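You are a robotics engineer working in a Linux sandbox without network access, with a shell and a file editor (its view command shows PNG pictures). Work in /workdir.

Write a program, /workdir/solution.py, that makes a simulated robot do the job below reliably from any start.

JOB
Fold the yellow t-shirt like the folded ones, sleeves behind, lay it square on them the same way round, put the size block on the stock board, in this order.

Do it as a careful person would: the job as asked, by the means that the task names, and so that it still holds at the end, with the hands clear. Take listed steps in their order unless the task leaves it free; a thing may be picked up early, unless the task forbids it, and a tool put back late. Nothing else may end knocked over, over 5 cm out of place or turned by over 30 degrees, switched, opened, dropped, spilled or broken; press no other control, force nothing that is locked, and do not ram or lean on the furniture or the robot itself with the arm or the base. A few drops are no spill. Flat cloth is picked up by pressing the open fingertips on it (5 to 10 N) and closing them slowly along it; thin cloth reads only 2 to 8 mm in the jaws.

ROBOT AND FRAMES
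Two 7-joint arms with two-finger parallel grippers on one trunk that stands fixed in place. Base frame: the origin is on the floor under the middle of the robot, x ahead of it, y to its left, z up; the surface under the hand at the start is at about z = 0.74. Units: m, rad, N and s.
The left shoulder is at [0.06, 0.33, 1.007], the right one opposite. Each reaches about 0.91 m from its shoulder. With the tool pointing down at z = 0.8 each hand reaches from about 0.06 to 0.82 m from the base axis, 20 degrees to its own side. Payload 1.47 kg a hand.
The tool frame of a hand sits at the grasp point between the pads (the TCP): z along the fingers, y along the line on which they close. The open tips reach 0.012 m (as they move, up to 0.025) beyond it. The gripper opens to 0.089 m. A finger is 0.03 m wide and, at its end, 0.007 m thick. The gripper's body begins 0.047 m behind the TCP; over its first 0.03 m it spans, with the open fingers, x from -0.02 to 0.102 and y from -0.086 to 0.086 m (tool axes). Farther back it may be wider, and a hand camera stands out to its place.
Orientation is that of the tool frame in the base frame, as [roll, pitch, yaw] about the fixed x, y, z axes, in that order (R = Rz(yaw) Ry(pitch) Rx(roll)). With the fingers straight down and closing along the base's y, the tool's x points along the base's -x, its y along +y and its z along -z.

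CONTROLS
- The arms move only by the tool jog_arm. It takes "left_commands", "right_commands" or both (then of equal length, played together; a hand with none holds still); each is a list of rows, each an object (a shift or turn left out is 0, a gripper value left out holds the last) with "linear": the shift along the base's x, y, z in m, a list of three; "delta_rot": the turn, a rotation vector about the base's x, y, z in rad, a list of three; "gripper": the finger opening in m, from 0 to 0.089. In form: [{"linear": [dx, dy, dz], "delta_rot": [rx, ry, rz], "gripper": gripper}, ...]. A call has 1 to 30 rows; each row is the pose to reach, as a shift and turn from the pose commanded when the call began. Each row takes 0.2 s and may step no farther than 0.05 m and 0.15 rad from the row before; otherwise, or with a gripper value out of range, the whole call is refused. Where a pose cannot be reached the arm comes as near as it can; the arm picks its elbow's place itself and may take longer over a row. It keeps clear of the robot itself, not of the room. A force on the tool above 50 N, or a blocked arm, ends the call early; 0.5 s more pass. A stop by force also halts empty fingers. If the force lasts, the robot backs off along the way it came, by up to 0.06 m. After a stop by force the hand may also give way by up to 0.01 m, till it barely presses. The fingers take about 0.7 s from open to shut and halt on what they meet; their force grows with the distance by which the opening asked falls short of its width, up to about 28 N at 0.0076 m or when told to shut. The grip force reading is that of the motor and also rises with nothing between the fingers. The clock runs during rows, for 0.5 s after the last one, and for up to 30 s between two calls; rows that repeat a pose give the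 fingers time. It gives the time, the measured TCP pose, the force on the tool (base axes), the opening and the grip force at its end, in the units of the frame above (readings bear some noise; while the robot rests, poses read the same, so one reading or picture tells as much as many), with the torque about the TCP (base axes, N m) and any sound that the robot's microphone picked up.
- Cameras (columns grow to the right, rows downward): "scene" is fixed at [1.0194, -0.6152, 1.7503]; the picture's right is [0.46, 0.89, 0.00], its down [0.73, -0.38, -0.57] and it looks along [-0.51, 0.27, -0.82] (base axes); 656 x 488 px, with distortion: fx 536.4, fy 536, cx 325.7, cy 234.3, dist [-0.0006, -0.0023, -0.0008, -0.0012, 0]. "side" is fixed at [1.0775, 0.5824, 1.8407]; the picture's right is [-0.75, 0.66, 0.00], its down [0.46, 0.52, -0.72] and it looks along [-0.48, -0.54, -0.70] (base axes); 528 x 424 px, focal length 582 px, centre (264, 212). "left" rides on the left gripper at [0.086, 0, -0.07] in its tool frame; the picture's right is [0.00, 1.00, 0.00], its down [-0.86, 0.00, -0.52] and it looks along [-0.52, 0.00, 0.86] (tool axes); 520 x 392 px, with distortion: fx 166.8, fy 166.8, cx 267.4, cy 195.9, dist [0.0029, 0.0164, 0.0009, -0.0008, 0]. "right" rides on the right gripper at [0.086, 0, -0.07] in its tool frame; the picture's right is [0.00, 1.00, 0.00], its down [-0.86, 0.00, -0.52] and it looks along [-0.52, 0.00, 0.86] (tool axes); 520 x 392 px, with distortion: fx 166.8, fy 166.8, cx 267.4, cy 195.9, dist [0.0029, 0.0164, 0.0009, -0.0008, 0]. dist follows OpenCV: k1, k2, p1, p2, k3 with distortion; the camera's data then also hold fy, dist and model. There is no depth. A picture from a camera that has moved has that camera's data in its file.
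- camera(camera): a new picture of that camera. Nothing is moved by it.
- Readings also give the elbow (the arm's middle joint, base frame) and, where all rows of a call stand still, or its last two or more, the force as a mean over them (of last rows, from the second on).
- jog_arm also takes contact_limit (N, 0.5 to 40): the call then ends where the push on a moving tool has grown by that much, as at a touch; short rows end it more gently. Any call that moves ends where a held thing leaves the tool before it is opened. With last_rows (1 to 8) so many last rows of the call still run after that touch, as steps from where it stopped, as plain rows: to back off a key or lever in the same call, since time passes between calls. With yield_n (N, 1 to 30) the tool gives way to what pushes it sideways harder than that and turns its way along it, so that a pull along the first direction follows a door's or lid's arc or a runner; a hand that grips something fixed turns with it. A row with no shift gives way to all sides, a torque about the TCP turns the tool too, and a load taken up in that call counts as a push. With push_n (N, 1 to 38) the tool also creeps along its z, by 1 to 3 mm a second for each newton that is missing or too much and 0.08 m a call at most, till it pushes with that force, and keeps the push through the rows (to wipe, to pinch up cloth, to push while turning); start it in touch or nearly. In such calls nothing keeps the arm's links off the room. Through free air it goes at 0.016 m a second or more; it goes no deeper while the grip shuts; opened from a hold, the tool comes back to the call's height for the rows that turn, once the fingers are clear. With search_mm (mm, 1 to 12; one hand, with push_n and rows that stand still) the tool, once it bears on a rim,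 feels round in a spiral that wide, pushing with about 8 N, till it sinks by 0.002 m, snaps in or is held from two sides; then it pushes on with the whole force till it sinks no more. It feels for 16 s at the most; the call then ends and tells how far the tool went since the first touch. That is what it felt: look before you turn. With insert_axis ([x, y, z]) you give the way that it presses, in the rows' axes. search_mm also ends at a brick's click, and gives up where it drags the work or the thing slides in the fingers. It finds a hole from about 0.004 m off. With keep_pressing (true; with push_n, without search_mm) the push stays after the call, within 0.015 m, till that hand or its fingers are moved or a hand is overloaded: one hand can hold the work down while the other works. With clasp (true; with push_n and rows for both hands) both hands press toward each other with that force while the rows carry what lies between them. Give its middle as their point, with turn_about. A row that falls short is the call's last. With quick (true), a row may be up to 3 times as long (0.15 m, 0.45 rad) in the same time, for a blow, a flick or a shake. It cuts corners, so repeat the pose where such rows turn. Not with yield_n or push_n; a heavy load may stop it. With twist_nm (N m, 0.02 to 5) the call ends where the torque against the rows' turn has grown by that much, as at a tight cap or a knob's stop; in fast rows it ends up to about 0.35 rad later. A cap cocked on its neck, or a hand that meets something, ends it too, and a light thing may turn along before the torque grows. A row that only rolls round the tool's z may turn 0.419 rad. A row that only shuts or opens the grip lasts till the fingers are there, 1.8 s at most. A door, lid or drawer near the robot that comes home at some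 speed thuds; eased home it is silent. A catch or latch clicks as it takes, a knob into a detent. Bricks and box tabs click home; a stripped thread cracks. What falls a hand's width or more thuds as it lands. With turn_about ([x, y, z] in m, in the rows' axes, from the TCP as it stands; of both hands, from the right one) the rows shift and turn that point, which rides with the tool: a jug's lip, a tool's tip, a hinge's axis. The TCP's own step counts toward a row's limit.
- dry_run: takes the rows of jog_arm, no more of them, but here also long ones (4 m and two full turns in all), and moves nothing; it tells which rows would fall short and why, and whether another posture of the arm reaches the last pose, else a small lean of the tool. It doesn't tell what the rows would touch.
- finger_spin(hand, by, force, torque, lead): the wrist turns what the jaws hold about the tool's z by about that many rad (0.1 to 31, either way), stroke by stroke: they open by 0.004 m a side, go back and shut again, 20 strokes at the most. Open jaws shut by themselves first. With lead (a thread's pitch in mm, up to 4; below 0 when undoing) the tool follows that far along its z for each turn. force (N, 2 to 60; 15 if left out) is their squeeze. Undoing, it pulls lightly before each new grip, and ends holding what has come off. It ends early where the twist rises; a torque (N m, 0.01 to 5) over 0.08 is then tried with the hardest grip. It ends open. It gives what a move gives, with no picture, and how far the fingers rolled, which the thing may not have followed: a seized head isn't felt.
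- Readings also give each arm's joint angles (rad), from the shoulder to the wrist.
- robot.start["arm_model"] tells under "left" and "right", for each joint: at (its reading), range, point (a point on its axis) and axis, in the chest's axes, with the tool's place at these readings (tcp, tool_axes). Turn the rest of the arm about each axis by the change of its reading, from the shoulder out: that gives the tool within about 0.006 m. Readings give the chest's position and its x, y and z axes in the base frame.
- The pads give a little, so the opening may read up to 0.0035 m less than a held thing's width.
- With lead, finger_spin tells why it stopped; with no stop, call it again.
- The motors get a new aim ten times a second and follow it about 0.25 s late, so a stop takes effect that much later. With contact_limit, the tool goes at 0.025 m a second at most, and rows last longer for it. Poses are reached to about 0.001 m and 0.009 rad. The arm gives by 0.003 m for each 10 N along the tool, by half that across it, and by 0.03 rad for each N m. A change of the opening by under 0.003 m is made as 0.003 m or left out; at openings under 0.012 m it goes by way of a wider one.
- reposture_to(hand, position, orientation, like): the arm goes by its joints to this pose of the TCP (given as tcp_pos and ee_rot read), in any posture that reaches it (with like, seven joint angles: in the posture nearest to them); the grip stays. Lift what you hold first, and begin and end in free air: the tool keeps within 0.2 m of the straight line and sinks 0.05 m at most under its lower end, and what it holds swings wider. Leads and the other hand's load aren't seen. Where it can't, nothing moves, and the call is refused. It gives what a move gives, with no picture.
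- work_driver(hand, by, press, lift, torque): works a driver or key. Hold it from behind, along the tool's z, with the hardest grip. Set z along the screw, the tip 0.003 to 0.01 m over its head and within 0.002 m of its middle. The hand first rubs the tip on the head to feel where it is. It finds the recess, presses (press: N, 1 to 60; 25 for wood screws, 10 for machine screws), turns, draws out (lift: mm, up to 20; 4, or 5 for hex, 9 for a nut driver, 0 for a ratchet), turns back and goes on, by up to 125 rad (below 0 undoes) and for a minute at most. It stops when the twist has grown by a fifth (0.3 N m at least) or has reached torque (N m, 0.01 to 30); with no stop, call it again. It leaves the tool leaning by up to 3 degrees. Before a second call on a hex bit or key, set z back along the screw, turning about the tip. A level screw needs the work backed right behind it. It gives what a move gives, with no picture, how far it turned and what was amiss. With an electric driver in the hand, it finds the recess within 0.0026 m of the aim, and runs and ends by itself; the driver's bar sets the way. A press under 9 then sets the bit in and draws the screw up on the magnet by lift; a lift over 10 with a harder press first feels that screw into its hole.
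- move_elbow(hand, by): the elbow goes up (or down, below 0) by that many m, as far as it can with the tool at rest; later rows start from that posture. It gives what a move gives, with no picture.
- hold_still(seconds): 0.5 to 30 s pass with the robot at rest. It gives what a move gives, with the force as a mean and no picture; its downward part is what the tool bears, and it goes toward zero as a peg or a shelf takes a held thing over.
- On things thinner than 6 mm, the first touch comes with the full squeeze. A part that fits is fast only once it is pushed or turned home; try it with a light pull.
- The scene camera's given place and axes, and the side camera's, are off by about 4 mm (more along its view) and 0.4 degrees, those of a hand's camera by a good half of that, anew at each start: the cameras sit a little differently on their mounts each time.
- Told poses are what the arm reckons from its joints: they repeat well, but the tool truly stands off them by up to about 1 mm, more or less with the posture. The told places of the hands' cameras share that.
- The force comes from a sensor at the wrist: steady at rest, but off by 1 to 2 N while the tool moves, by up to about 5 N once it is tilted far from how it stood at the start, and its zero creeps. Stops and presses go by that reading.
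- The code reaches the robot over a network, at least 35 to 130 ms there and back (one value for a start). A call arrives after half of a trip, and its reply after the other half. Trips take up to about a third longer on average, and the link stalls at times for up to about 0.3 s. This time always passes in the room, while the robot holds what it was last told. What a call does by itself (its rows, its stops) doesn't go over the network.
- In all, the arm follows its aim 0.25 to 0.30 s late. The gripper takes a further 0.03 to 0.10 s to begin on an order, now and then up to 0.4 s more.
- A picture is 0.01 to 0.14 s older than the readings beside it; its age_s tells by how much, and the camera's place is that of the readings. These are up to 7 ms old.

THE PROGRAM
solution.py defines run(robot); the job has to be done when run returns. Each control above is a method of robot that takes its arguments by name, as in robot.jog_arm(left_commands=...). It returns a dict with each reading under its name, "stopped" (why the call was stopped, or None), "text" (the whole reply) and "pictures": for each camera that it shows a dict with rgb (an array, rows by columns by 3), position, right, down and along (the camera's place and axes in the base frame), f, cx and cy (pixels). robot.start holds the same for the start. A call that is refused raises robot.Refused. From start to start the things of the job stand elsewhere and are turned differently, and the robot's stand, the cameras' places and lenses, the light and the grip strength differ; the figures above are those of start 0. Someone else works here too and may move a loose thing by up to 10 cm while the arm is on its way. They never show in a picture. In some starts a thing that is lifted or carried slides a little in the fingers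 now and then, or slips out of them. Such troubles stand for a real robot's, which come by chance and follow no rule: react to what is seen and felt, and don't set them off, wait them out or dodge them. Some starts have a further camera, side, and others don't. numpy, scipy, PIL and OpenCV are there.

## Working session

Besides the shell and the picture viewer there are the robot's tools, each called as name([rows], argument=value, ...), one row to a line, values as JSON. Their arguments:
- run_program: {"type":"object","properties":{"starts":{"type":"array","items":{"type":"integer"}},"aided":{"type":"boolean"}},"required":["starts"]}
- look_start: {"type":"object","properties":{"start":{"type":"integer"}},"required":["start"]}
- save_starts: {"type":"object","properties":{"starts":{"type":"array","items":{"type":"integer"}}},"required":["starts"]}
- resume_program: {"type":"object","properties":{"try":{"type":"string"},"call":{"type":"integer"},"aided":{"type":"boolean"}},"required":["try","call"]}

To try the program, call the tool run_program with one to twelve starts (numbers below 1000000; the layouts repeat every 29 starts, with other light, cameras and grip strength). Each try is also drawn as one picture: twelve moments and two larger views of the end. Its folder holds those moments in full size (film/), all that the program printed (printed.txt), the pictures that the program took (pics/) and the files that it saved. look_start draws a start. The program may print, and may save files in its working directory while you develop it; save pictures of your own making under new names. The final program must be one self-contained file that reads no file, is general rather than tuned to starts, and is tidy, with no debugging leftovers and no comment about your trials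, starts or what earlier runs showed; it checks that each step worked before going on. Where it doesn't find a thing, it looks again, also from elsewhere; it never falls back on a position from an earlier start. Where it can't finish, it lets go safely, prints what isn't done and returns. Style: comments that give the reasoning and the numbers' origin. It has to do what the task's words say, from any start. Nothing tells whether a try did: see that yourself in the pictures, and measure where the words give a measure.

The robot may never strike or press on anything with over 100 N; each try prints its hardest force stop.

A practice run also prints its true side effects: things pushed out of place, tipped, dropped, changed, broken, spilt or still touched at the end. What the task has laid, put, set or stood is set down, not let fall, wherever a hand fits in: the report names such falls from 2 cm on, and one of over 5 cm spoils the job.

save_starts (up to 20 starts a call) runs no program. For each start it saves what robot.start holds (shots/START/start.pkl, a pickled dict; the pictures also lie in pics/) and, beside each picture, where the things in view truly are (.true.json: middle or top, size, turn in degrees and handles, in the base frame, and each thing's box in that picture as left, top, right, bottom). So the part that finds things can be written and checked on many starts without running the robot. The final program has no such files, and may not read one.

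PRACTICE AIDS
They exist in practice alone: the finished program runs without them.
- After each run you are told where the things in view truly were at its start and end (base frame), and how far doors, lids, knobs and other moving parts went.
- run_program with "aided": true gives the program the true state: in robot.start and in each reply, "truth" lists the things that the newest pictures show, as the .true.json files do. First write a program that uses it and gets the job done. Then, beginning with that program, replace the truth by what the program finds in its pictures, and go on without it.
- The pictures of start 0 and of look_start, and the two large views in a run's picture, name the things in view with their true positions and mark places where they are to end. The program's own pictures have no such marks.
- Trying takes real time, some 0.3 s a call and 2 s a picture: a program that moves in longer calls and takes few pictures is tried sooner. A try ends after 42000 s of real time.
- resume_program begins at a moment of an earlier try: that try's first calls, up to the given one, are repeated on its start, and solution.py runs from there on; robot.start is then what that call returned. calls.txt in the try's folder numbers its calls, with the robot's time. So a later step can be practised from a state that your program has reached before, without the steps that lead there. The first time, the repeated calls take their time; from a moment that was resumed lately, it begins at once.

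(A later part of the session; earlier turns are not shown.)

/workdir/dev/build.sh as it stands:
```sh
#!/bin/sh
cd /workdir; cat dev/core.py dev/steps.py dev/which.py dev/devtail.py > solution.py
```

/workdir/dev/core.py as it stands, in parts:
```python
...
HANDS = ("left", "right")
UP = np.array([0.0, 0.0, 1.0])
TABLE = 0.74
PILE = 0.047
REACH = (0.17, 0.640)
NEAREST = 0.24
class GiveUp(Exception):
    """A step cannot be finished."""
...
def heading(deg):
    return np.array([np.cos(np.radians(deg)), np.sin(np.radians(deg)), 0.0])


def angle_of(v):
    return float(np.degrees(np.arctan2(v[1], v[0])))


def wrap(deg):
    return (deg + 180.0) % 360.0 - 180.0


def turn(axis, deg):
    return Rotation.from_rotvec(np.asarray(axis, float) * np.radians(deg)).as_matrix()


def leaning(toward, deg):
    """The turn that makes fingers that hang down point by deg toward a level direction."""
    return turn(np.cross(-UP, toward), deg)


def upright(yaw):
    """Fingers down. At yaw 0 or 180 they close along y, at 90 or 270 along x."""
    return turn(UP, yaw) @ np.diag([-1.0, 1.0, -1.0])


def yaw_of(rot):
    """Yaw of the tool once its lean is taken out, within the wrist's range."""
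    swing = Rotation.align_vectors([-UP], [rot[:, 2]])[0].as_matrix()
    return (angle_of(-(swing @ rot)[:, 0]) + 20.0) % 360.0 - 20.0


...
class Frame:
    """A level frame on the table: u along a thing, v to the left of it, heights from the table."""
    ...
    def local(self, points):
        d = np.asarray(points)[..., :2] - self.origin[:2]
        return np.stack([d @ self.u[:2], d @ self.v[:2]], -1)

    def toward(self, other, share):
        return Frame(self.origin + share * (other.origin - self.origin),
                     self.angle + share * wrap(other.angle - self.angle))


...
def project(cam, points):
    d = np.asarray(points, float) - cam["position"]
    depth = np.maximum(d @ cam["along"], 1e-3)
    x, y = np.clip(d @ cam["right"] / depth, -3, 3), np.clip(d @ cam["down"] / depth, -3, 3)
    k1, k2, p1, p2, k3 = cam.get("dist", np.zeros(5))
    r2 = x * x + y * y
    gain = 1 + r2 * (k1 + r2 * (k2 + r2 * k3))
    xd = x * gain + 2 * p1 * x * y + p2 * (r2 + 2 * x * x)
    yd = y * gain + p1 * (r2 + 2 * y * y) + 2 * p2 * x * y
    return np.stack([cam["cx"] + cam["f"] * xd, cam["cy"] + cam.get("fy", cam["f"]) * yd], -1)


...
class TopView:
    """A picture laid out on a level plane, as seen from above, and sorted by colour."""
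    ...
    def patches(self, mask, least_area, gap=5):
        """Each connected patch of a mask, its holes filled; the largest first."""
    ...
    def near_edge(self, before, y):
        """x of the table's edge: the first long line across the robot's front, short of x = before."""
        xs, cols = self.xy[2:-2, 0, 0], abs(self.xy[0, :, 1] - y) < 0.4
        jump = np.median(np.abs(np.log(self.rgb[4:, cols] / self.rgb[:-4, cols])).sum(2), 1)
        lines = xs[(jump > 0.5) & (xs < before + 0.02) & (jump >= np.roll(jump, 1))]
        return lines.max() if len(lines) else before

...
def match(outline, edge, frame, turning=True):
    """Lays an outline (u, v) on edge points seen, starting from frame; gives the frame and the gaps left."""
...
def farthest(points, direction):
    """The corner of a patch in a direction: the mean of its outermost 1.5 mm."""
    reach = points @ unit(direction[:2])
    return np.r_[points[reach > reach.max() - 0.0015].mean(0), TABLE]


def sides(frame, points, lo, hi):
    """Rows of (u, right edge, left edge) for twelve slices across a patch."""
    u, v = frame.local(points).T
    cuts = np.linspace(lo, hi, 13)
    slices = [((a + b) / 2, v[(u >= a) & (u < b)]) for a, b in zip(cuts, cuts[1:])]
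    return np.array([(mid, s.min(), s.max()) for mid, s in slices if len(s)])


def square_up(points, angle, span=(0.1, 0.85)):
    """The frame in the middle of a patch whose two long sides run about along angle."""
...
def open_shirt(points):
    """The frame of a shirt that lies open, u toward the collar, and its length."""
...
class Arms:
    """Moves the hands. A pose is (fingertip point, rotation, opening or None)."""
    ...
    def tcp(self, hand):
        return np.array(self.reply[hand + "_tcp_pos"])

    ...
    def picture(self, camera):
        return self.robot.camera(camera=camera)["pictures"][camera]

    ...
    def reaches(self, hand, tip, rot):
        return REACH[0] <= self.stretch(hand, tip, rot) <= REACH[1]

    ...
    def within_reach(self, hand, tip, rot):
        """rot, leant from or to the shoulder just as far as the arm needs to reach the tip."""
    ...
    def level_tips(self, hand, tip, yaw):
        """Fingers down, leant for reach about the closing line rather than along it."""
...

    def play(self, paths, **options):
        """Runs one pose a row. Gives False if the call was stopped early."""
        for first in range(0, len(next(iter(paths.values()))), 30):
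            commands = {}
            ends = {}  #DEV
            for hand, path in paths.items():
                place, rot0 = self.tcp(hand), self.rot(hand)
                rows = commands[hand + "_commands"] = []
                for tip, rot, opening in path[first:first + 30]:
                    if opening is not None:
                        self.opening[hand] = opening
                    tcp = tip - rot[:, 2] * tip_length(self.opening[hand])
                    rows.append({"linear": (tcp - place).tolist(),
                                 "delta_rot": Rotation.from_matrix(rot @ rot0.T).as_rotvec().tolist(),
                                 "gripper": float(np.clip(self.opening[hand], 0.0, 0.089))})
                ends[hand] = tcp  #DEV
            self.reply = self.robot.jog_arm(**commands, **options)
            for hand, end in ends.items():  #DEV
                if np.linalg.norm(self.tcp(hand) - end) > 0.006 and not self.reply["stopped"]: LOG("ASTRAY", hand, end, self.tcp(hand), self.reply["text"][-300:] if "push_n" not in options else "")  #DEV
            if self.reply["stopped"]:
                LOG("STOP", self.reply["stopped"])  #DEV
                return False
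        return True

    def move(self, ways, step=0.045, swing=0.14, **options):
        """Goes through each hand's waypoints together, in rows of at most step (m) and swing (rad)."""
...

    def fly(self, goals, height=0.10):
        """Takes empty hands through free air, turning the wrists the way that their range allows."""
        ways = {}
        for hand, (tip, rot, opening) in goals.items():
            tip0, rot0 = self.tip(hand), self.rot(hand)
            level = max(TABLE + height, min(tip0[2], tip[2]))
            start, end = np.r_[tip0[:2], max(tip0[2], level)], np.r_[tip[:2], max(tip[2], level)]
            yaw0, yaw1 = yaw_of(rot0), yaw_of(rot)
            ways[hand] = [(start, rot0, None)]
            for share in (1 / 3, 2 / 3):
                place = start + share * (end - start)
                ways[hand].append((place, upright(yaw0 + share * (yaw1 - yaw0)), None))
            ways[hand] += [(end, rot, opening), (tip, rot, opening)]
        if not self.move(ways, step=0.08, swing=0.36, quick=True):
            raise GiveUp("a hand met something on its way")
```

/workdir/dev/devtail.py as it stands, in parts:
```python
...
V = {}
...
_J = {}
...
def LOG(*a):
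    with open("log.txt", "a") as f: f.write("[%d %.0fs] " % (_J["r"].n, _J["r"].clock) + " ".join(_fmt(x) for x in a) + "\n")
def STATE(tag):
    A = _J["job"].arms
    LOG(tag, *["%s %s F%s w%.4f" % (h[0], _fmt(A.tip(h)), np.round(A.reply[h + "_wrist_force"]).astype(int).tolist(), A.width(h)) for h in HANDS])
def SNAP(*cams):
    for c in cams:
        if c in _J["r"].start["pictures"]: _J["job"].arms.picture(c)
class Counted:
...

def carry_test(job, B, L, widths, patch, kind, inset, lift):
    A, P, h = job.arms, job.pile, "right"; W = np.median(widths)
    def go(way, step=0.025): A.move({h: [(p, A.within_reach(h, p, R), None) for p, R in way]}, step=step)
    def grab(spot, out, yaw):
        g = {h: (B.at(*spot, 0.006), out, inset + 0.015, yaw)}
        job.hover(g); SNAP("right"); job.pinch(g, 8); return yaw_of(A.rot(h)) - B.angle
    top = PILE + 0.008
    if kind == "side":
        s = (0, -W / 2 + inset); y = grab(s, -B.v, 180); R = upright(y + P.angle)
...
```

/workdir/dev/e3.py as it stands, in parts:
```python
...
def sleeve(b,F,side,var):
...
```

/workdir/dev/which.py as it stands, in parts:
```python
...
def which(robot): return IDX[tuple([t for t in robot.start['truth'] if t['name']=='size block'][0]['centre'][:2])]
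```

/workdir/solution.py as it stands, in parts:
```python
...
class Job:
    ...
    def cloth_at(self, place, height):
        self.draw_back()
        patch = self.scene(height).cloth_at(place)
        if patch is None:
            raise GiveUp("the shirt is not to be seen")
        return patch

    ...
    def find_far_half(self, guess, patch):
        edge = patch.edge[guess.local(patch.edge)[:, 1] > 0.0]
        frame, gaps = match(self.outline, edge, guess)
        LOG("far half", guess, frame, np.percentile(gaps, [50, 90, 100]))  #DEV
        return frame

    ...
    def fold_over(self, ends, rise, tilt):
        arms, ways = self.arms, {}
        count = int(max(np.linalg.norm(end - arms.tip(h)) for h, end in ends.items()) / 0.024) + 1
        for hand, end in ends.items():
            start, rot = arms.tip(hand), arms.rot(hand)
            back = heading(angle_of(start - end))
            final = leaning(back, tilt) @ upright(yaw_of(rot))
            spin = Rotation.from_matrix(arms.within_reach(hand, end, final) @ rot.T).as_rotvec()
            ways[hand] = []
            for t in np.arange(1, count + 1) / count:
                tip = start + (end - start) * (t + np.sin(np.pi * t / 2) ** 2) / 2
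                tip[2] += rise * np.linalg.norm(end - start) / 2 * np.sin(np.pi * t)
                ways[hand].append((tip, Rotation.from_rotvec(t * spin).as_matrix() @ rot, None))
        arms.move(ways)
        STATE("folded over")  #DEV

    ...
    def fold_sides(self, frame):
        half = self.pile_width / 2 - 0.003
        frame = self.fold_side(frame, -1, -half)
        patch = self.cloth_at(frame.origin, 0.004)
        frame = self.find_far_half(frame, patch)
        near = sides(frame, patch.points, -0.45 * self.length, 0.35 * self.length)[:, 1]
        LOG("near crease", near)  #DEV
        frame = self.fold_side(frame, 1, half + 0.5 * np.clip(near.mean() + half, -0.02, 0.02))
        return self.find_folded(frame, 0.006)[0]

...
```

View /workdir/dev/m2.png

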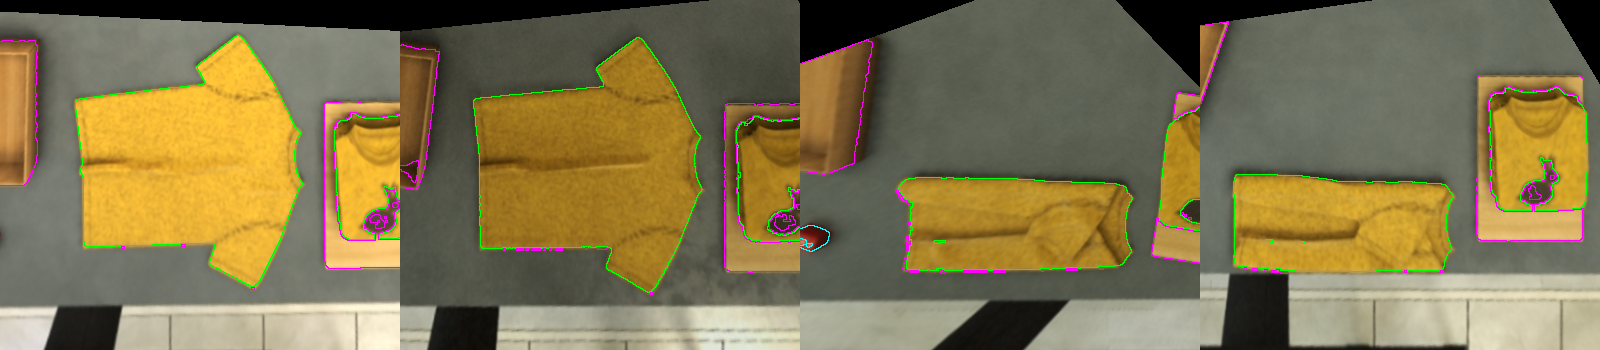

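```bash
cd /workdir
python3 - <<'E'
s=open('dev/core.py').read()
a=s.index("    def fly")
s=s[:a]+'''    def fly(self, goals, height=0.10):
        """Takes empty hands through free air, turning the wrists the way that their range allows."""
        for _ in range(3):
            ways = {}
            for hand, (tip, rot, opening) in goals.items():
                tip0, rot0 = self.tip(hand), self.rot(hand)
                level = max(TABLE + height, min(tip0[2], tip[2]))
                start, end = np.r_[tip0[:2], max(tip0[2], level)], np.r_[tip[:2], max(tip[2], level)]
                yaw0, yaw1 = yaw_of(rot0), yaw_of(rot)
                ways[hand] = [(start, rot0, None)]
                ways[hand] += [(start + s * (end - start), upright(yaw0 + s * (yaw1 - yaw0)), None) for s in (1 / 3, 2 / 3)]
                ways[hand] += [(end, rot, opening), (tip, rot, opening)]
            self.move(ways, step=0.08, swing=0.36, quick=True)
            if all(np.linalg.norm(self.tip(h) - goal[0]) < 0.015 for h, goal in goals.items()):
                return
            self.move({h: [(self.tip(h) + (0, side * 0.07, 0.02), None, None)] for h, side in zip(HANDS, (1, -1))})
        raise GiveUp("a hand does not get to its place")
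'''
s=s.replace('''    def play(self''','''    def clearance(self, tips):
        """How far, seen from above, each fingertip point is from the other arm; the lesser."""
        gaps = []
        for hand, other in (HANDS, HANDS[::-1]):
            arm, point = (tips[other] - self.shoulder[other])[:2], (tips[hand] - self.shoulder[other])[:2]
            gaps.append(np.linalg.norm(point - arm * np.clip(point @ arm / (arm @ arm), 0, 1)))
        return min(gaps)

    def play(self''')
s=s.replace("if np.linalg.norm(self.tcp(hand) - end) > 0.006 and","if np.linalg.norm(self.tcp(hand) - end) > 0.011 and")
s=s.replace('self.reply["text"][-300:] if "push_n" not in options else ""','[l[:200] for l in self.reply["text"].split("\\n") if "reach" in l or "short" in l].__repr__()')
open('dev/core.py','w').write(s)
E
cat > dev/steps.py <<'E'


# --------------------------------------------------------------------- job

# A pinch: the inner finger stands depth inside the cloth's edge, the outer one just beyond it.
Grip = namedtuple("Grip", "edge outward depth yaw lean", defaults=(0.0,))


class Job:
    def __init__(self, robot):
        self.arms = Arms(robot)
        self.offset = np.zeros(3)

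    # ---- looking

    def scene(self, height):
        cam = self.arms.picture("scene")
        return TopView({**cam, "position": cam["position"] + self.offset}, height, (0.62, -0.25), (0.42, 0.72), 0.002)

    def draw_back(self):
        arms, goals = self.arms, {}
        middle = np.mean([arms.tip(h)[1] for h in HANDS])
        for hand, side in zip(HANDS, (1, -1)):
            tip = arms.tip(hand)
            if tip[0] > 0.40 or tip[2] < TABLE + 0.15:
                place = np.array([0.36, middle + side * max(side * (tip[1] - middle), 0.15), TABLE + 0.18])
                goals[hand] = (place, upright(yaw_of(arms.rot(hand))), None)
        if goals:
            arms.fly(goals)

    def stand_aside(self, hand):
        shoulder = self.arms.shoulder[hand]
        self.arms.fly({hand: (np.array([0.33, shoulder[1] * 1.1, TABLE + 0.22]), upright(180), None)}, 0.14)

    def cloth_at(self, place, height):
        self.draw_back()
        patch = self.scene(height).cloth_at(place)
        if patch is None:
            raise GiveUp("the shirt is not to be seen")
        return patch

    def from_above(self, hand, place, distance):
        """A picture by the hand's camera, from that far straight above a place."""
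        arms = self.arms
        outward = arms.outward(hand, place)
        rot = leaning(outward, 13) @ upright(180 + angle_of(outward))
        arms.fly({hand: (place + distance * UP - rot @ (0.086, 0, -0.082), rot, 0.089)}, 0.14)
        return arms.picture(hand)

    def survey(self):
        view = self.scene(0.003)
        shirt, pile = view.patches(view.cloth, 0.01)[:2]
        frame, self.length = open_shirt(shirt.points)
        self.outline = frame.local(shirt.outline)
        mirrored = np.c_[self.outline[:, 0], abs(self.outline[:, 1])]
        self.sleeve = farthest(mirrored, (0.15, 1))[:2]
        self.hem = farthest(mirrored, (-1, 1))[:2]
        self.edge = view.near_edge(shirt.points[:, 0].min(), frame.origin[1])
        self.lane = frame.origin[1]
        self.find_pile(np.r_[self.scene(PILE).cloth_at(pile.points.mean(0)).points.mean(0), TABLE])
        LOG("survey", frame, self.length, self.sleeve, self.hem, self.edge)  #DEV
        return frame

    def find_pile(self, place):
        patch = TopView(self.from_above("right", place, 0.34), PILE - 0.011, place, 0.25, 0.001).cloth_at(place)
        self.pile, self.pile_length, widths = square_up(patch.points, 0.0, (0.1, 0.75))
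        self.pile_width = np.median(widths)
        LOG("pile", self.pile, self.pile_length, self.pile_width)  #DEV

    def find_open(self, guess):
        self.patch = self.cloth_at(guess.origin, 0.003)
        frame, gaps = match(self.outline, self.patch.edge, guess)
        LOG("open", guess, frame, np.percentile(gaps, [50, 90, 100]))  #DEV
        return frame

    def find_far_half(self, guess, patch):
        self.patch = patch
        frame, gaps = match(self.outline, patch.edge[guess.local(patch.edge)[:, 1] > 0.0], guess)
        LOG("far half", guess, frame, np.percentile(gaps, [50, 90, 100]))  #DEV
        return frame

    def find_folded(self, guess, height):
        patch = self.cloth_at(guess.origin, height)
        frame, length, widths = square_up(patch.points, guess.angle)
        LOG("folded", guess, frame, length, widths)  #DEV
        return frame, length, widths, patch

    # ---- handling cloth

    def lift_off(self, hands, height=0.05):
        self.arms.move({h: [(self.arms.tip(h) + height * UP, None, None)] for h in hands}, step=0.03)

    def slide(self, now, goal, spots, opening, thick):
        arms = self.arms
        travel = max(np.linalg.norm(goal.at(*s) - now.at(*s)) for s in spots.values())
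        count = int(max(travel / 0.018, abs(wrap(goal.angle - now.angle)) / 5.5)) + 1
        frames = [now.toward(goal, share) for share in np.linspace(0, 1, count + 1)]
        middle, paths = now.toward(goal, 0.5), {}
        for hand, spot in spots.items():
            outward = arms.outward(hand, middle.at(*spot))
            for lean in range(36):
                rot = leaning(outward, lean) @ upright(180 + angle_of(outward))
                low = thick + 0.015 * np.sin(np.radians(lean))
                paths[hand] = [(f.at(*spot, low), turn(UP, f.angle - middle.angle) @ rot, opening) for f in frames]
                if all(arms.reaches(hand, tip, rot) for tip, rot, _ in paths[hand]):
                    break
        arms.fly({h: (p[0][0] + 0.04 * UP, *p[0][1:]) for h, p in paths.items()})
        arms.move({h: [(p[0][0] + 0.001 * UP, *p[0][1:])] for h, p in paths.items()}, step=0.025)
        arms.play({h: [p[0]] * 3 + p[1:] for h, p in paths.items()}, push_n=4)
        self.lift_off(spots, 0.03)

    def pinch_pose(self, hand, grip):
        """The open fingers, both level on the table."""
        opening = grip.depth + 0.008
        tip = grip.edge + grip.outward * (opening / 2 - grip.depth)
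        rot = self.arms.level_tips(hand, tip, grip.yaw + (angle_of(grip.outward) - grip.yaw) % 180 - 90)
        rot = rot @ turn((0, 1, 0), -grip.lean)
        return tip + 0.015 * abs(rot[2, 0]) * UP, rot, opening

    def hover(self, grips):
        poses = {h: self.pinch_pose(h, grip) for h, grip in grips.items()}
        self.arms.fly({h: (tip + 0.06 * UP, rot, opening) for h, (tip, rot, opening) in poses.items()})

    def pinch(self, grips, push=6):
        arms = self.arms
        for _ in range(4):
            poses = {h: self.pinch_pose(h, grip) for h, grip in grips.items()}
            arms.move({h: [(tip + z * UP, rot, opening) for z in (0.02, 0.005)] for h, (tip, rot, opening) in poses.items()}, step=0.03)
            count = int(max(g.depth for g in grips.values()) / 0.008) + 2
            paths = {}
            for hand, (tip, rot, opening) in poses.items():
                gaps = [opening] * 2 + list(np.linspace(opening, 0, count + 1))
                paths[hand] = [(tip + 0.003 * UP - grips[hand].outward * (opening - max(gap, 0.004)) / 2, rot, gap) for gap in gaps]
            arms.play(paths, push_n=push)
            STATE("pinched")  #DEV
            grips = {h: g._replace(depth=g.depth + 0.006) for h, g in grips.items() if arms.width(h) < 0.0008}
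            if not grips:
                return
            self.lift_off(grips, 0.02)
        raise GiveUp("the fingers get no hold of the cloth")

    def fold_over(self, ends, rise, tilt):
        arms, ways = self.arms, {}
        count = int(max(np.linalg.norm(end - arms.tip(h)) for h, end in ends.items()) / 0.024) + 1
        for hand, end in ends.items():
            start, rot = arms.tip(hand), arms.rot(hand)
            final = leaning(heading(angle_of(start - end)), tilt) @ upright(yaw_of(rot)) if tilt else rot
            spin = Rotation.from_matrix(arms.within_reach(hand, end, final) @ rot.T).as_rotvec()
            ways[hand] = []
            for t in np.arange(1, count + 1) / count:
                tip = start + (end - start) * (t + np.sin(np.pi * t / 2) ** 2) / 2
                tip[2] += rise * np.linalg.norm(end - start) / 2 * np.sin(np.pi * t)
                ways[hand].append((tip, Rotation.from_rotvec(t * spin).as_matrix() @ rot, None))
        arms.move(ways)
        STATE("folded over")  #DEV

    def let_go(self, hands, onward, wipe=0.0):
        ways = {}
        for hand in hands:
            tip = self.arms.tip(hand)
            ways[hand] = [(tip + 0.002 * UP, None, 0.02), (tip + 0.004 * UP, None, 0.02)]
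            if wipe:
                ways[hand] += [(tip + wipe * onward + 0.004 * UP, None, None)]
            ways[hand] += [(tip + (wipe + 0.01) * onward + h * UP, None, None) for h in (0.03, 0.07)]
        self.arms.move(ways, step=0.04)

    # ---- the shirt

    def turn_sideways(self, frame):
        goal = Frame((self.edge + self.sleeve[1] + 0.03, self.lane - 0.035), 270)
        for _ in range(4):
            spin = wrap(goal.angle - frame.angle)
            if abs(spin) < 6 and np.linalg.norm(goal.origin - frame.origin) < 0.02:
                break
            stage = Frame(goal.origin, frame.angle + spin / np.ceil(max(abs(spin), 1) / 53))
            middle = frame.toward(stage, 0.5)
            left = 127 if spin > 0 else np.clip(wrap(middle.angle + 90) + 75, 97, 127)
            for apart in range(0, 50, 5):
                spots = {}
                for hand, bearing in (("left", left - apart / 4), ("right", -75 - apart)):
                    ray = heading(bearing - middle.angle)[:2]
                    spots[hand] = ray / max(1 / 0.155, abs(ray[1]) / (self.hem[1] - 0.035))
                if all(self.arms.clearance({h: f.at(*spots[h]) for h in HANDS}) > 0.19 for f in (frame, stage)):
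                    break
            LOG("stroke", left, apart)  #DEV
            self.slide(frame, stage, spots, 0.05, 0.004)
            frame = self.find_open(stage)
        return frame

    def fold_side(self, frame, side, creases):
        """side -1 is the near one. creases tell for each hand how far from the middle the fold is to be."""
        arms = self.arms
        spots = {"left": (self.hem[0] + 0.017, side * self.hem[1]), "right": (self.sleeve[0] - 0.006, side * self.sleeve[1])}
        depths = {"left": V["hem_in"], "right": V["tip_in"]}
        grips = {h: Grip(frame.at(*spots[h]), side * frame.v, depths[h], 90) for h in HANDS}
        self.hover(grips)
        shifts = []
        for hand, grip in grips.items():
            patch = TopView(arms.picture(hand), 0.003, grip.edge, 0.09, 0.001).cloth_at(grip.edge, 0.002)
            if patch is not None and len(patch.edge) > 50:
                close, gaps = match(self.outline, patch.edge, frame, turning=False)
                about = abs(self.patch.edge - grip.edge[:2]).max(1) < 0.09
                shifts.append(close.origin - match(self.outline, self.patch.edge[about], frame, turning=False)[0].origin)
                grips[hand] = grip._replace(edge=close.at(*spots[hand]))
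                LOG("hover", hand, (close.origin - frame.origin)[:2] * 1000, shifts[-1][:2] * 1000, len(gaps), np.percentile(gaps, [50, 90]))  #DEV
        shift = np.mean(shifts, 0) if shifts else np.zeros(3)
        self.offset += shift
        self.edge += shift[0]
        frame = Frame(frame.origin + shift, frame.angle)
        self.pinch(grips)
        held = {h: np.array(spots[h]) + frame.local(arms.tip(h)) - frame.local(grips[h].edge) for h in HANDS}
        if side < 0:
            drag = frame.origin[0] - max(NEAREST + abs(held["right"][1]) + 0.01, self.edge + creases["right"] + 0.02)
            shift = -drag * heading(0)
            arms.move({h: [(arms.tip(h) + share * shift + 0.025 * UP, None, None) for share in (0.15, 1)] for h in HANDS}, step=0.03)
            guess = Frame(frame.origin + shift, frame.angle)
            frame = self.find_far_half(guess, self.scene(0.003).cloth_at(guess.origin))
        self.fold_over({h: frame.at(u, 2 * side * creases[h] - v, 0.015) for h, (u, v) in held.items()}, 0.8, 25)
        SNAP("scene")  #DEV
        self.let_go(HANDS, -side * frame.v, V["side_wipe"])
        return frame

    def fold_sides(self, frame):
        half = self.pile_width / 2
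        wanted, creases = np.array([half - 0.002, half + 0.003]), np.array([half - 0.005, half + 0.007])
        frame = self.fold_side(frame, -1, dict(zip(HANDS, creases)))
        patch = self.cloth_at(frame.origin, 0.004)
        frame = self.find_far_half(frame, patch)
        near = -sides(frame, patch.points, -0.45 * self.length, 0.35 * self.length)[:, 1]
        LOG("near crease", creases, near)  #DEV
        creases -= 0.5 * np.clip([near[:4].mean(), near[-4:].mean()] - wanted, -0.02, 0.02)
        frame = self.fold_side(frame, 1, dict(zip(HANDS, creases)))
        return self.find_folded(frame, 0.006)[0]

    def turn_strip(self, frame):
        x = self.edge + 0.03 + self.length / 2
        spots = {"left": (-0.05, -0.06), "right": (0.164, 0.06)}
        for goal in (Frame((x - 0.05, self.lane - 0.03), 225), Frame((x, self.lane + 0.10), 180)):
            self.slide(frame, goal, spots, 0.03, 0.007)
            frame, length, widths, patch = self.find_folded(goal, 0.006)
        return frame, length, widths, patch

    def fold_half(self, frame, length, widths, patch):
        arms = self.arms
        across = max(np.median(widths[-4:]) / 2 - 0.019, 0.068)
        u, v = frame.local(patch.points).T
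        grips = {h: Grip(frame.at(u[abs(v - at) < 0.004].max(), at), frame.u, V["sh_in"], yaw, 8)
                 for h, at, yaw in (("left", -across, 270), ("right", across, 90))}
        self.hover(grips)
        SNAP("left", "right")  #DEV
        self.pinch(grips)
        held = {h: frame.local(arms.tip(h)) for h in HANDS}
        drag = min(frame.origin[0] - self.edge - 0.04, arms.tip("left")[0] - NEAREST)
        arms.move({h: [(arms.tip(h) + share * drag * frame.u + 0.04 * UP, None, None) for share in (0.2, 1)] for h in HANDS}, step=0.03)
        STATE("dragged")  #DEV
        points = self.scene(0.005).cloth_at(frame.origin).points
        u, v = frame.local(points).T
        hem = u[abs(v) < 0.05].min()
        middle = sides(frame, points, hem + 0.01, hem + 0.1)[:, 1:].mean()
        LOG("hem", hem, drag - length / 2, middle, held)  #DEV
        ends = {h: frame.at(hem - 0.022 + length / 2 - u, middle + v + np.sign(v) * V["spread"], 0.024) for h, (u, v) in held.items()}
        self.fold_over(ends, 0.7, 0)
        SNAP("scene")  #DEV
        self.let_go(HANDS, -frame.u, 0.025)
        return self.find_folded(Frame(frame.at(hem + 0.1, 0), frame.angle - 180), 0.012)

    def lay_on_pile(self, bundle):
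        arms = self.arms
        self.stand_aside("left")
        self.find_pile(self.pile.origin)
        patch = TopView(self.from_above("right", bundle.origin, 0.3), 0.012, bundle.origin, 0.22, 0.001).cloth_at(bundle.origin)
        bundle, length, widths = square_up(patch.points, bundle.angle)
        LOG("BUNDLE", bundle, length, widths)  #DEV
        pile, width = self.pile, np.median(widths)
        grips = {"right": Grip(bundle.at(0, -width / 2, 0.006), -bundle.v, V["carry_in"], 180)}
        self.hover(grips)
        self.pinch(grips, 8)
        (u, v), low = bundle.local(arms.tip("right")), arms.tip("right")[2] - TABLE + PILE + 0.005
        rot = upright(yaw_of(arms.rot("right")) + pile.angle - bundle.angle)

        def over(rise):
            return pile.at(u, v + 0.9 * max(rise - 0.005, 0), low + rise)

        high = V["hang"]
        start = bundle.at(u, v - 0.01, 0.04)
        before = over(high) + 0.09 * pile.v
        arms.move({"right": [(start, None, None), ((start + before) / 2 + 0.02 * UP, rot, None), (before, rot, None), (over(high), rot, None)]}, step=0.028)
        SNAP("scene", "side")  #DEV
        arms.move({"right": [(over(0.06), rot, None)]}, step=0.02)
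        SNAP("scene", "side")  #DEV
        arms.move({"right": [(over(0.005), rot, None), (over(0), rot, None)]}, step=0.02)
        STATE("laid")  #DEV
        tip = arms.tip("right")
        out = -pile.v * V["open_out"]
        arms.move({"right": [(tip + 0.002 * UP + 0.6 * out, None, 0.025), (tip + 0.004 * UP + out, None, 0.04), (tip + 0.004 * UP + out, None, 0.04),
                             (tip - 0.015 * pile.v + 0.03 * UP, None, None), (tip - 0.015 * pile.v + 0.08 * UP, None, None)]})
        patch = TopView(self.from_above("right", pile.origin, 0.36), PILE + 0.012, pile.origin, 0.25, 0.001).cloth_at(pile.origin)
        top, length, widths = square_up(patch.points, pile.angle)
        LOG("ON PILE", pile.local(top.origin), top.angle - pile.angle, length, widths)  #DEV

    # ---- the block

    def find_block(self):
        self.draw_back()
        view = self.scene(0.012)
        for y in (None, 0.25, -0.1):
            if y is not None:
                place = np.array([0.55, y, TABLE])
                view = TopView(self.from_above("left", place, 0.42), 0.012, place, 0.35, 0.002)
            found = [p for p in view.patches(view.red, 0.0007) if p.area < 0.005 and p.points[:, 0].mean() > self.edge]
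            if found:
                return np.r_[found[0].points.mean(0), TABLE]
        raise GiveUp("the size block is not to be seen")

    def block_grip(self, hand, cam, place):
        """From a close picture: the block's middle, the tool's rotation, its lean and the width to grip. Or None."""
        view = TopView(cam, BLOCK - 0.003, place, 0.15, 0.001)
        found = view.patches(view.red, 0.0007, 9)
        if not found:
            return None
        centre, size, angle = cv2.minAreaRect(found[0].points.astype(np.float32) * 1000)
        centre = np.r_[np.array(centre) / 1000, TABLE]
        rim = TopView(cam, 0.05, centre, 0.12, 0.002)
        walls = np.vstack([p.points for p in rim.patches(rim.wood, 0.001)] + [np.zeros((1, 2))])
        outward, choices = angle_of(self.arms.outward(hand, centre)), []
        for width, closing in zip(np.array(size) / 1000, (angle, angle + 90)):
            stalk = outward + (closing - outward) % 180 - 90
            ahead, beside = Frame(centre, stalk).local(walls).T
            room = np.maximum(abs(ahead) - 0.035, abs(beside) - width / 2 - 0.055).min()
            for lean in range(20, 42, 2):
                rot = leaning(heading(stalk), lean) @ upright(180 + stalk)
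                if self.arms.reaches(hand, centre + 0.03 * UP, rot):
                    choices.append((min(room, 0.01) - 0.1 * width, rot, lean, width))
                    break
        LOG("block", centre, size, angle, [(c[0], c[2]) for c in choices])  #DEV
        return (centre, *max(choices, key=lambda c: c[0])[1:]) if choices else None

    def move_block(self, hand, place, goal):
        """Sets the block down at the goal frame. Tells whether the fingers kept it all the way."""
        arms = self.arms
        grip = self.block_grip(hand, self.from_above(hand, place, 0.24), place)
        if grip is None:
            return False
        centre, rot, lean, width = grip
        low = 0.004 + 0.015 * np.sin(np.radians(lean))
        arms.fly({hand: (centre + 0.07 * UP, rot, width + 0.02)})
        view = TopView(arms.picture(hand), BLOCK / 2, centre, 0.04, 0.001)
        if not view.red.any() or np.linalg.norm(view.xy[view.red].mean(0) - centre[:2]) > 0.012:
            return False
        arms.move({hand: [(centre + 0.035 * UP, rot, None)]})
        if not arms.move({hand: [(centre + low * UP, rot, None)]}, step=0.01, contact_limit=6):
            return False
        arms.move({hand: [(centre + low * UP, rot, 0.0)] * 2}, step=1)
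        STATE("block gripped")  #DEV
        if abs(arms.width(hand) - width) > 0.009:
            arms.move({hand: [(arms.tip(hand), None, width + 0.02)] * 2}, step=1)
            return False
        arms.opening[hand] = arms.width(hand) - 0.008
        low = arms.tip(hand)[2] - TABLE
        final = leaning(goal.u, lean) @ upright(180 + goal.angle)
        kept = arms.move({hand: [(centre + (low + 0.014) * UP, rot, None), (centre + (low + 0.014) * UP - 0.04 * arms.outward(hand, centre), rot, None),
                                 (goal.at(0, 0.2, low + 0.016), final, None), (goal.at(0, 0, low + 0.018), final, None)]})
        if kept:
            arms.move({hand: [(goal.at(0, 0, low - 0.002), final, None)]}, step=0.004, contact_limit=4)
        STATE("block set")  #DEV
        tip = arms.tip(hand)
        arms.move({hand: [(tip, None, width + 0.016)] * 3 + [(tip + 0.06 * UP - 0.01 * goal.u, None, None)]})
        return kept

    def free_spot(self):
        """The frame on the board that is farthest from its edges and from the shirts."""
        place = self.pile.at(-self.pile_length / 2, 0)
        view = TopView(self.from_above("right", place, 0.34), 0.005, place, 0.2, 0.002)
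        room = cv2.distanceTransform(view.wood.astype(np.uint8), cv2.DIST_L2, 5) * view.step
        room -= 0.1 * abs(self.pile.local(view.xy)[..., 1])
        spot = Frame(view.xy.reshape(-1, 2)[room.argmax()], self.pile.angle)
        LOG("spot", spot, room.max(), self.pile.local(spot.origin))  #DEV
        return spot

    def put_block(self):
        spot = self.free_spot()
        for _ in range(6):
            place = self.find_block()
            if np.linalg.norm(place - spot.origin) < 0.02:
                return
            if np.linalg.norm((place - self.arms.shoulder["right"])[:2]) < 0.77:
                self.move_block("right", place, spot)
            else:
                self.move_block("left", place, Frame((place[0] - 0.03, -0.05), 0))
                self.stand_aside("left")
        raise GiveUp("the size block does not get to the board")
E
sed -i 's/^PILE = 0.047/PILE = 0.047\nBLOCK = 0.022/' dev/core.py
python3 - <<'E'
s=open('/workdir/dev/devtail.py').read()
a=s.index("def carry_test")
s=s[:a]+'''ORDER = [13, 3, 7, 19, 11, 18, 26, 10, 2, 5, 20, 21]
def run(robot):
    i = which(robot); k = ORDER.index(i) if i in ORDER else 0
    V.update(hem_in=(0.027, 0.034)[k % 2], tip_in=(0.025, 0.032)[k // 2 % 2], side_wipe=(0.0, 0.02)[k // 6], sh_in=(0.03, 0.037)[k // 4 % 2], spread=(0.0, 0.005)[k // 3 % 2],
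             hang=(0.17, 0.13, 0.10)[k % 3], carry_in=(0.032, 0.042)[k // 3 % 2], open_out=(0.0, 0.018)[k % 2])
    _J["r"] = robot = Counted(robot); _J["job"] = job = Job(robot); LOG(i, " ".join("%s=%g" % x for x in V.items()))
    try:
        frame = job.fold_sides(job.turn_sideways(job.survey()))
        bundle = job.fold_half(*job.turn_strip(frame))
        job.lay_on_pile(bundle[0])
        job.put_block(); job.draw_back(); SNAP("side")
    except Exception:
        LOG(traceback.format_exc())
    LOG("end real", time.time() - _T0)
'''
open('/workdir/dev/devtail.py','w').write(s)
E
dev/build.sh; python3 dev/fake.py 13 26 10 21 25; grep -h -A8 "Trace" /tmp/fake/*/log.txt;  cut -c1-170 /tmp/fake/21/log.txt | tail -22; grep -h stroke /tmp/fake/{26,10,13}/log.txt
```

```text
== start 13
   FAKE: block left at [ 0.457 -0.667] 0.76
   sim time 135 calls 97 cloth-pile [-0.     0.001]
== start 26
   FAKE: block left at [ 0.455 -0.771] 0.76
   sim time 136 calls 97 cloth-pile [-0.     0.001]
== start 10
   FAKE: block left at [ 0.403 -0.822] 0.76
   sim time 136 calls 97 cloth-pile [-0.003  0.002]
== start 21
   FAKE: block left at [0.565 0.21 ] 0.762
   FAKE: block left at [0.565 0.21 ] 0.762
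   FAKE: block left at [0.565 0.21 ] 0.762
   FAKE: block left at [0.565 0.21 ] 0.762
   FAKE: block left at [0.565 0.21 ] 0.762
   FAKE: block left at [0.565 0.21 ] 0.762
   sim time 178 calls 142 cloth-pile [-0.001  0.002]
== start 25
   FAKE: block left at [ 0.505 -0.567] 0.76
   sim time 137 calls 97 cloth-pile [-0.001  0.001]
[142 178s] Traceback (most recent call last):
  File "/workdir/solution.py", line 781, in run
    job.put_block(); job.draw_back(); SNAP("side")
    ~~~~~~~~~~~~~^^
  File "/workdir/solution.py", line 741, in put_block
    raise GiveUp("the size block does not get to the board")
sol.GiveUp: the size block does not get to the board

[142 178s] end real 5.166
[82 115s] spot F(0.504,-0.623,0.9) 0.041 [-0.161,-0.005]
[86 121s] block [0.565,0.21,0.74] [33.209,52.936] 9.462 [[-0.038,20.0],[-0.016,20.0]]
[91 126s] block gripped l [0.33,0.363,0.96] F[0, 0, 0] w0.0200 r [0.565,0.21,0.749] F[0, 0, 0] w0.0290
[96 131s] block [0.565,0.21,0.74] [33.209,52.936] 9.462 [[-0.038,20.0],[-0.016,20.0]]
[101 136s] block gripped l [0.33,0.363,0.96] F[0, 0, 0] w0.0200 r [0.565,0.21,0.749] F[0, 0, 0] w0.0290
[106 141s] block [0.565,0.21,0.74] [33.209,52.936] 9.462 [[-0.038,20.0],[-0.016,20.0]]
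[111 146s] block gripped l [0.33,0.363,0.96] F[0, 0, 0] w0.0200 r [0.565,0.21,0.749] F[0, 0, 0] w0.0290
[116 151s] block [0.565,0.21,0.74] [33.209,52.936] 9.462 [[-0.038,20.0],[-0.016,20.0]]
[121 157s] block gripped l [0.33,0.363,0.96] F[0, 0, 0] w0.0200 r [0.565,0.21,0.749] F[0, 0, 0] w0.0290
[126 162s] block [0.565,0.21,0.74] [33.209,52.936] 9.462 [[-0.038,20.0],[-0.016,20.0]]
[131 167s] block gripped l [0.33,0.363,0.96] F[0, 0, 0] w0.0200 r [0.565,0.21,0.749] F[0, 0, 0] w0.0290
[136 172s] block [0.565,0.21,0.74] [33.209,52.936] 9.462 [[-0.038,20.0],[-0.016,20.0]]
[141 177s] block gripped l [0.33,0.363,0.96] F[0, 0, 0] w0.0200 r [0.565,0.21,0.749] F[0, 0, 0] w0.0290
[142 178s] Traceback (most recent call last):
  File "/workdir/solution.py", line 781, in run
    job.put_block(); job.draw_back(); SNAP("side")
    ~~~~~~~~~~~~~^^
  File "/workdir/solution.py", line 741, in put_block
    raise GiveUp("the size block does not get to the board")
sol.GiveUp: the size block does not get to the board

[142 178s] end real 5.166
[4 3s] stroke 127 40
[10 13s] stroke 127 35
[4 3s] stroke 127.000 45
[10 14s] stroke 99.969 5
[4 3s] stroke 127 20
[10 13s] stroke 127 10
```

```bash
cd /workdir; ls; ls dev; wc -l dev/*.py solution.py
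```

```text
dev
pics
runs
shots
solution.py
start0
build.sh
col.py
core.py
devtail.py
e1.py
e2.py
e3.py
fake.py
geo.py
kin.py
lib0.py
m0.png
m1.png
m2.png
mont.py
ov.py
steps.py
sv.py
t1.py
t2.py
vis0.py
which.py
    21 dev/col.py
   350 dev/core.py
    41 dev/devtail.py
    16 dev/e1.py
    31 dev/e2.py
    73 dev/e3.py
   106 dev/fake.py
    27 dev/geo.py
    30 dev/kin.py
   105 dev/lib0.py
    12 dev/mont.py
    21 dev/ov.py
   391 dev/steps.py
    24 dev/sv.py
    13 dev/t1.py
    18 dev/t2.py
    31 dev/vis0.py
     2 dev/which.py
   784 solution.py
  2096 total
```

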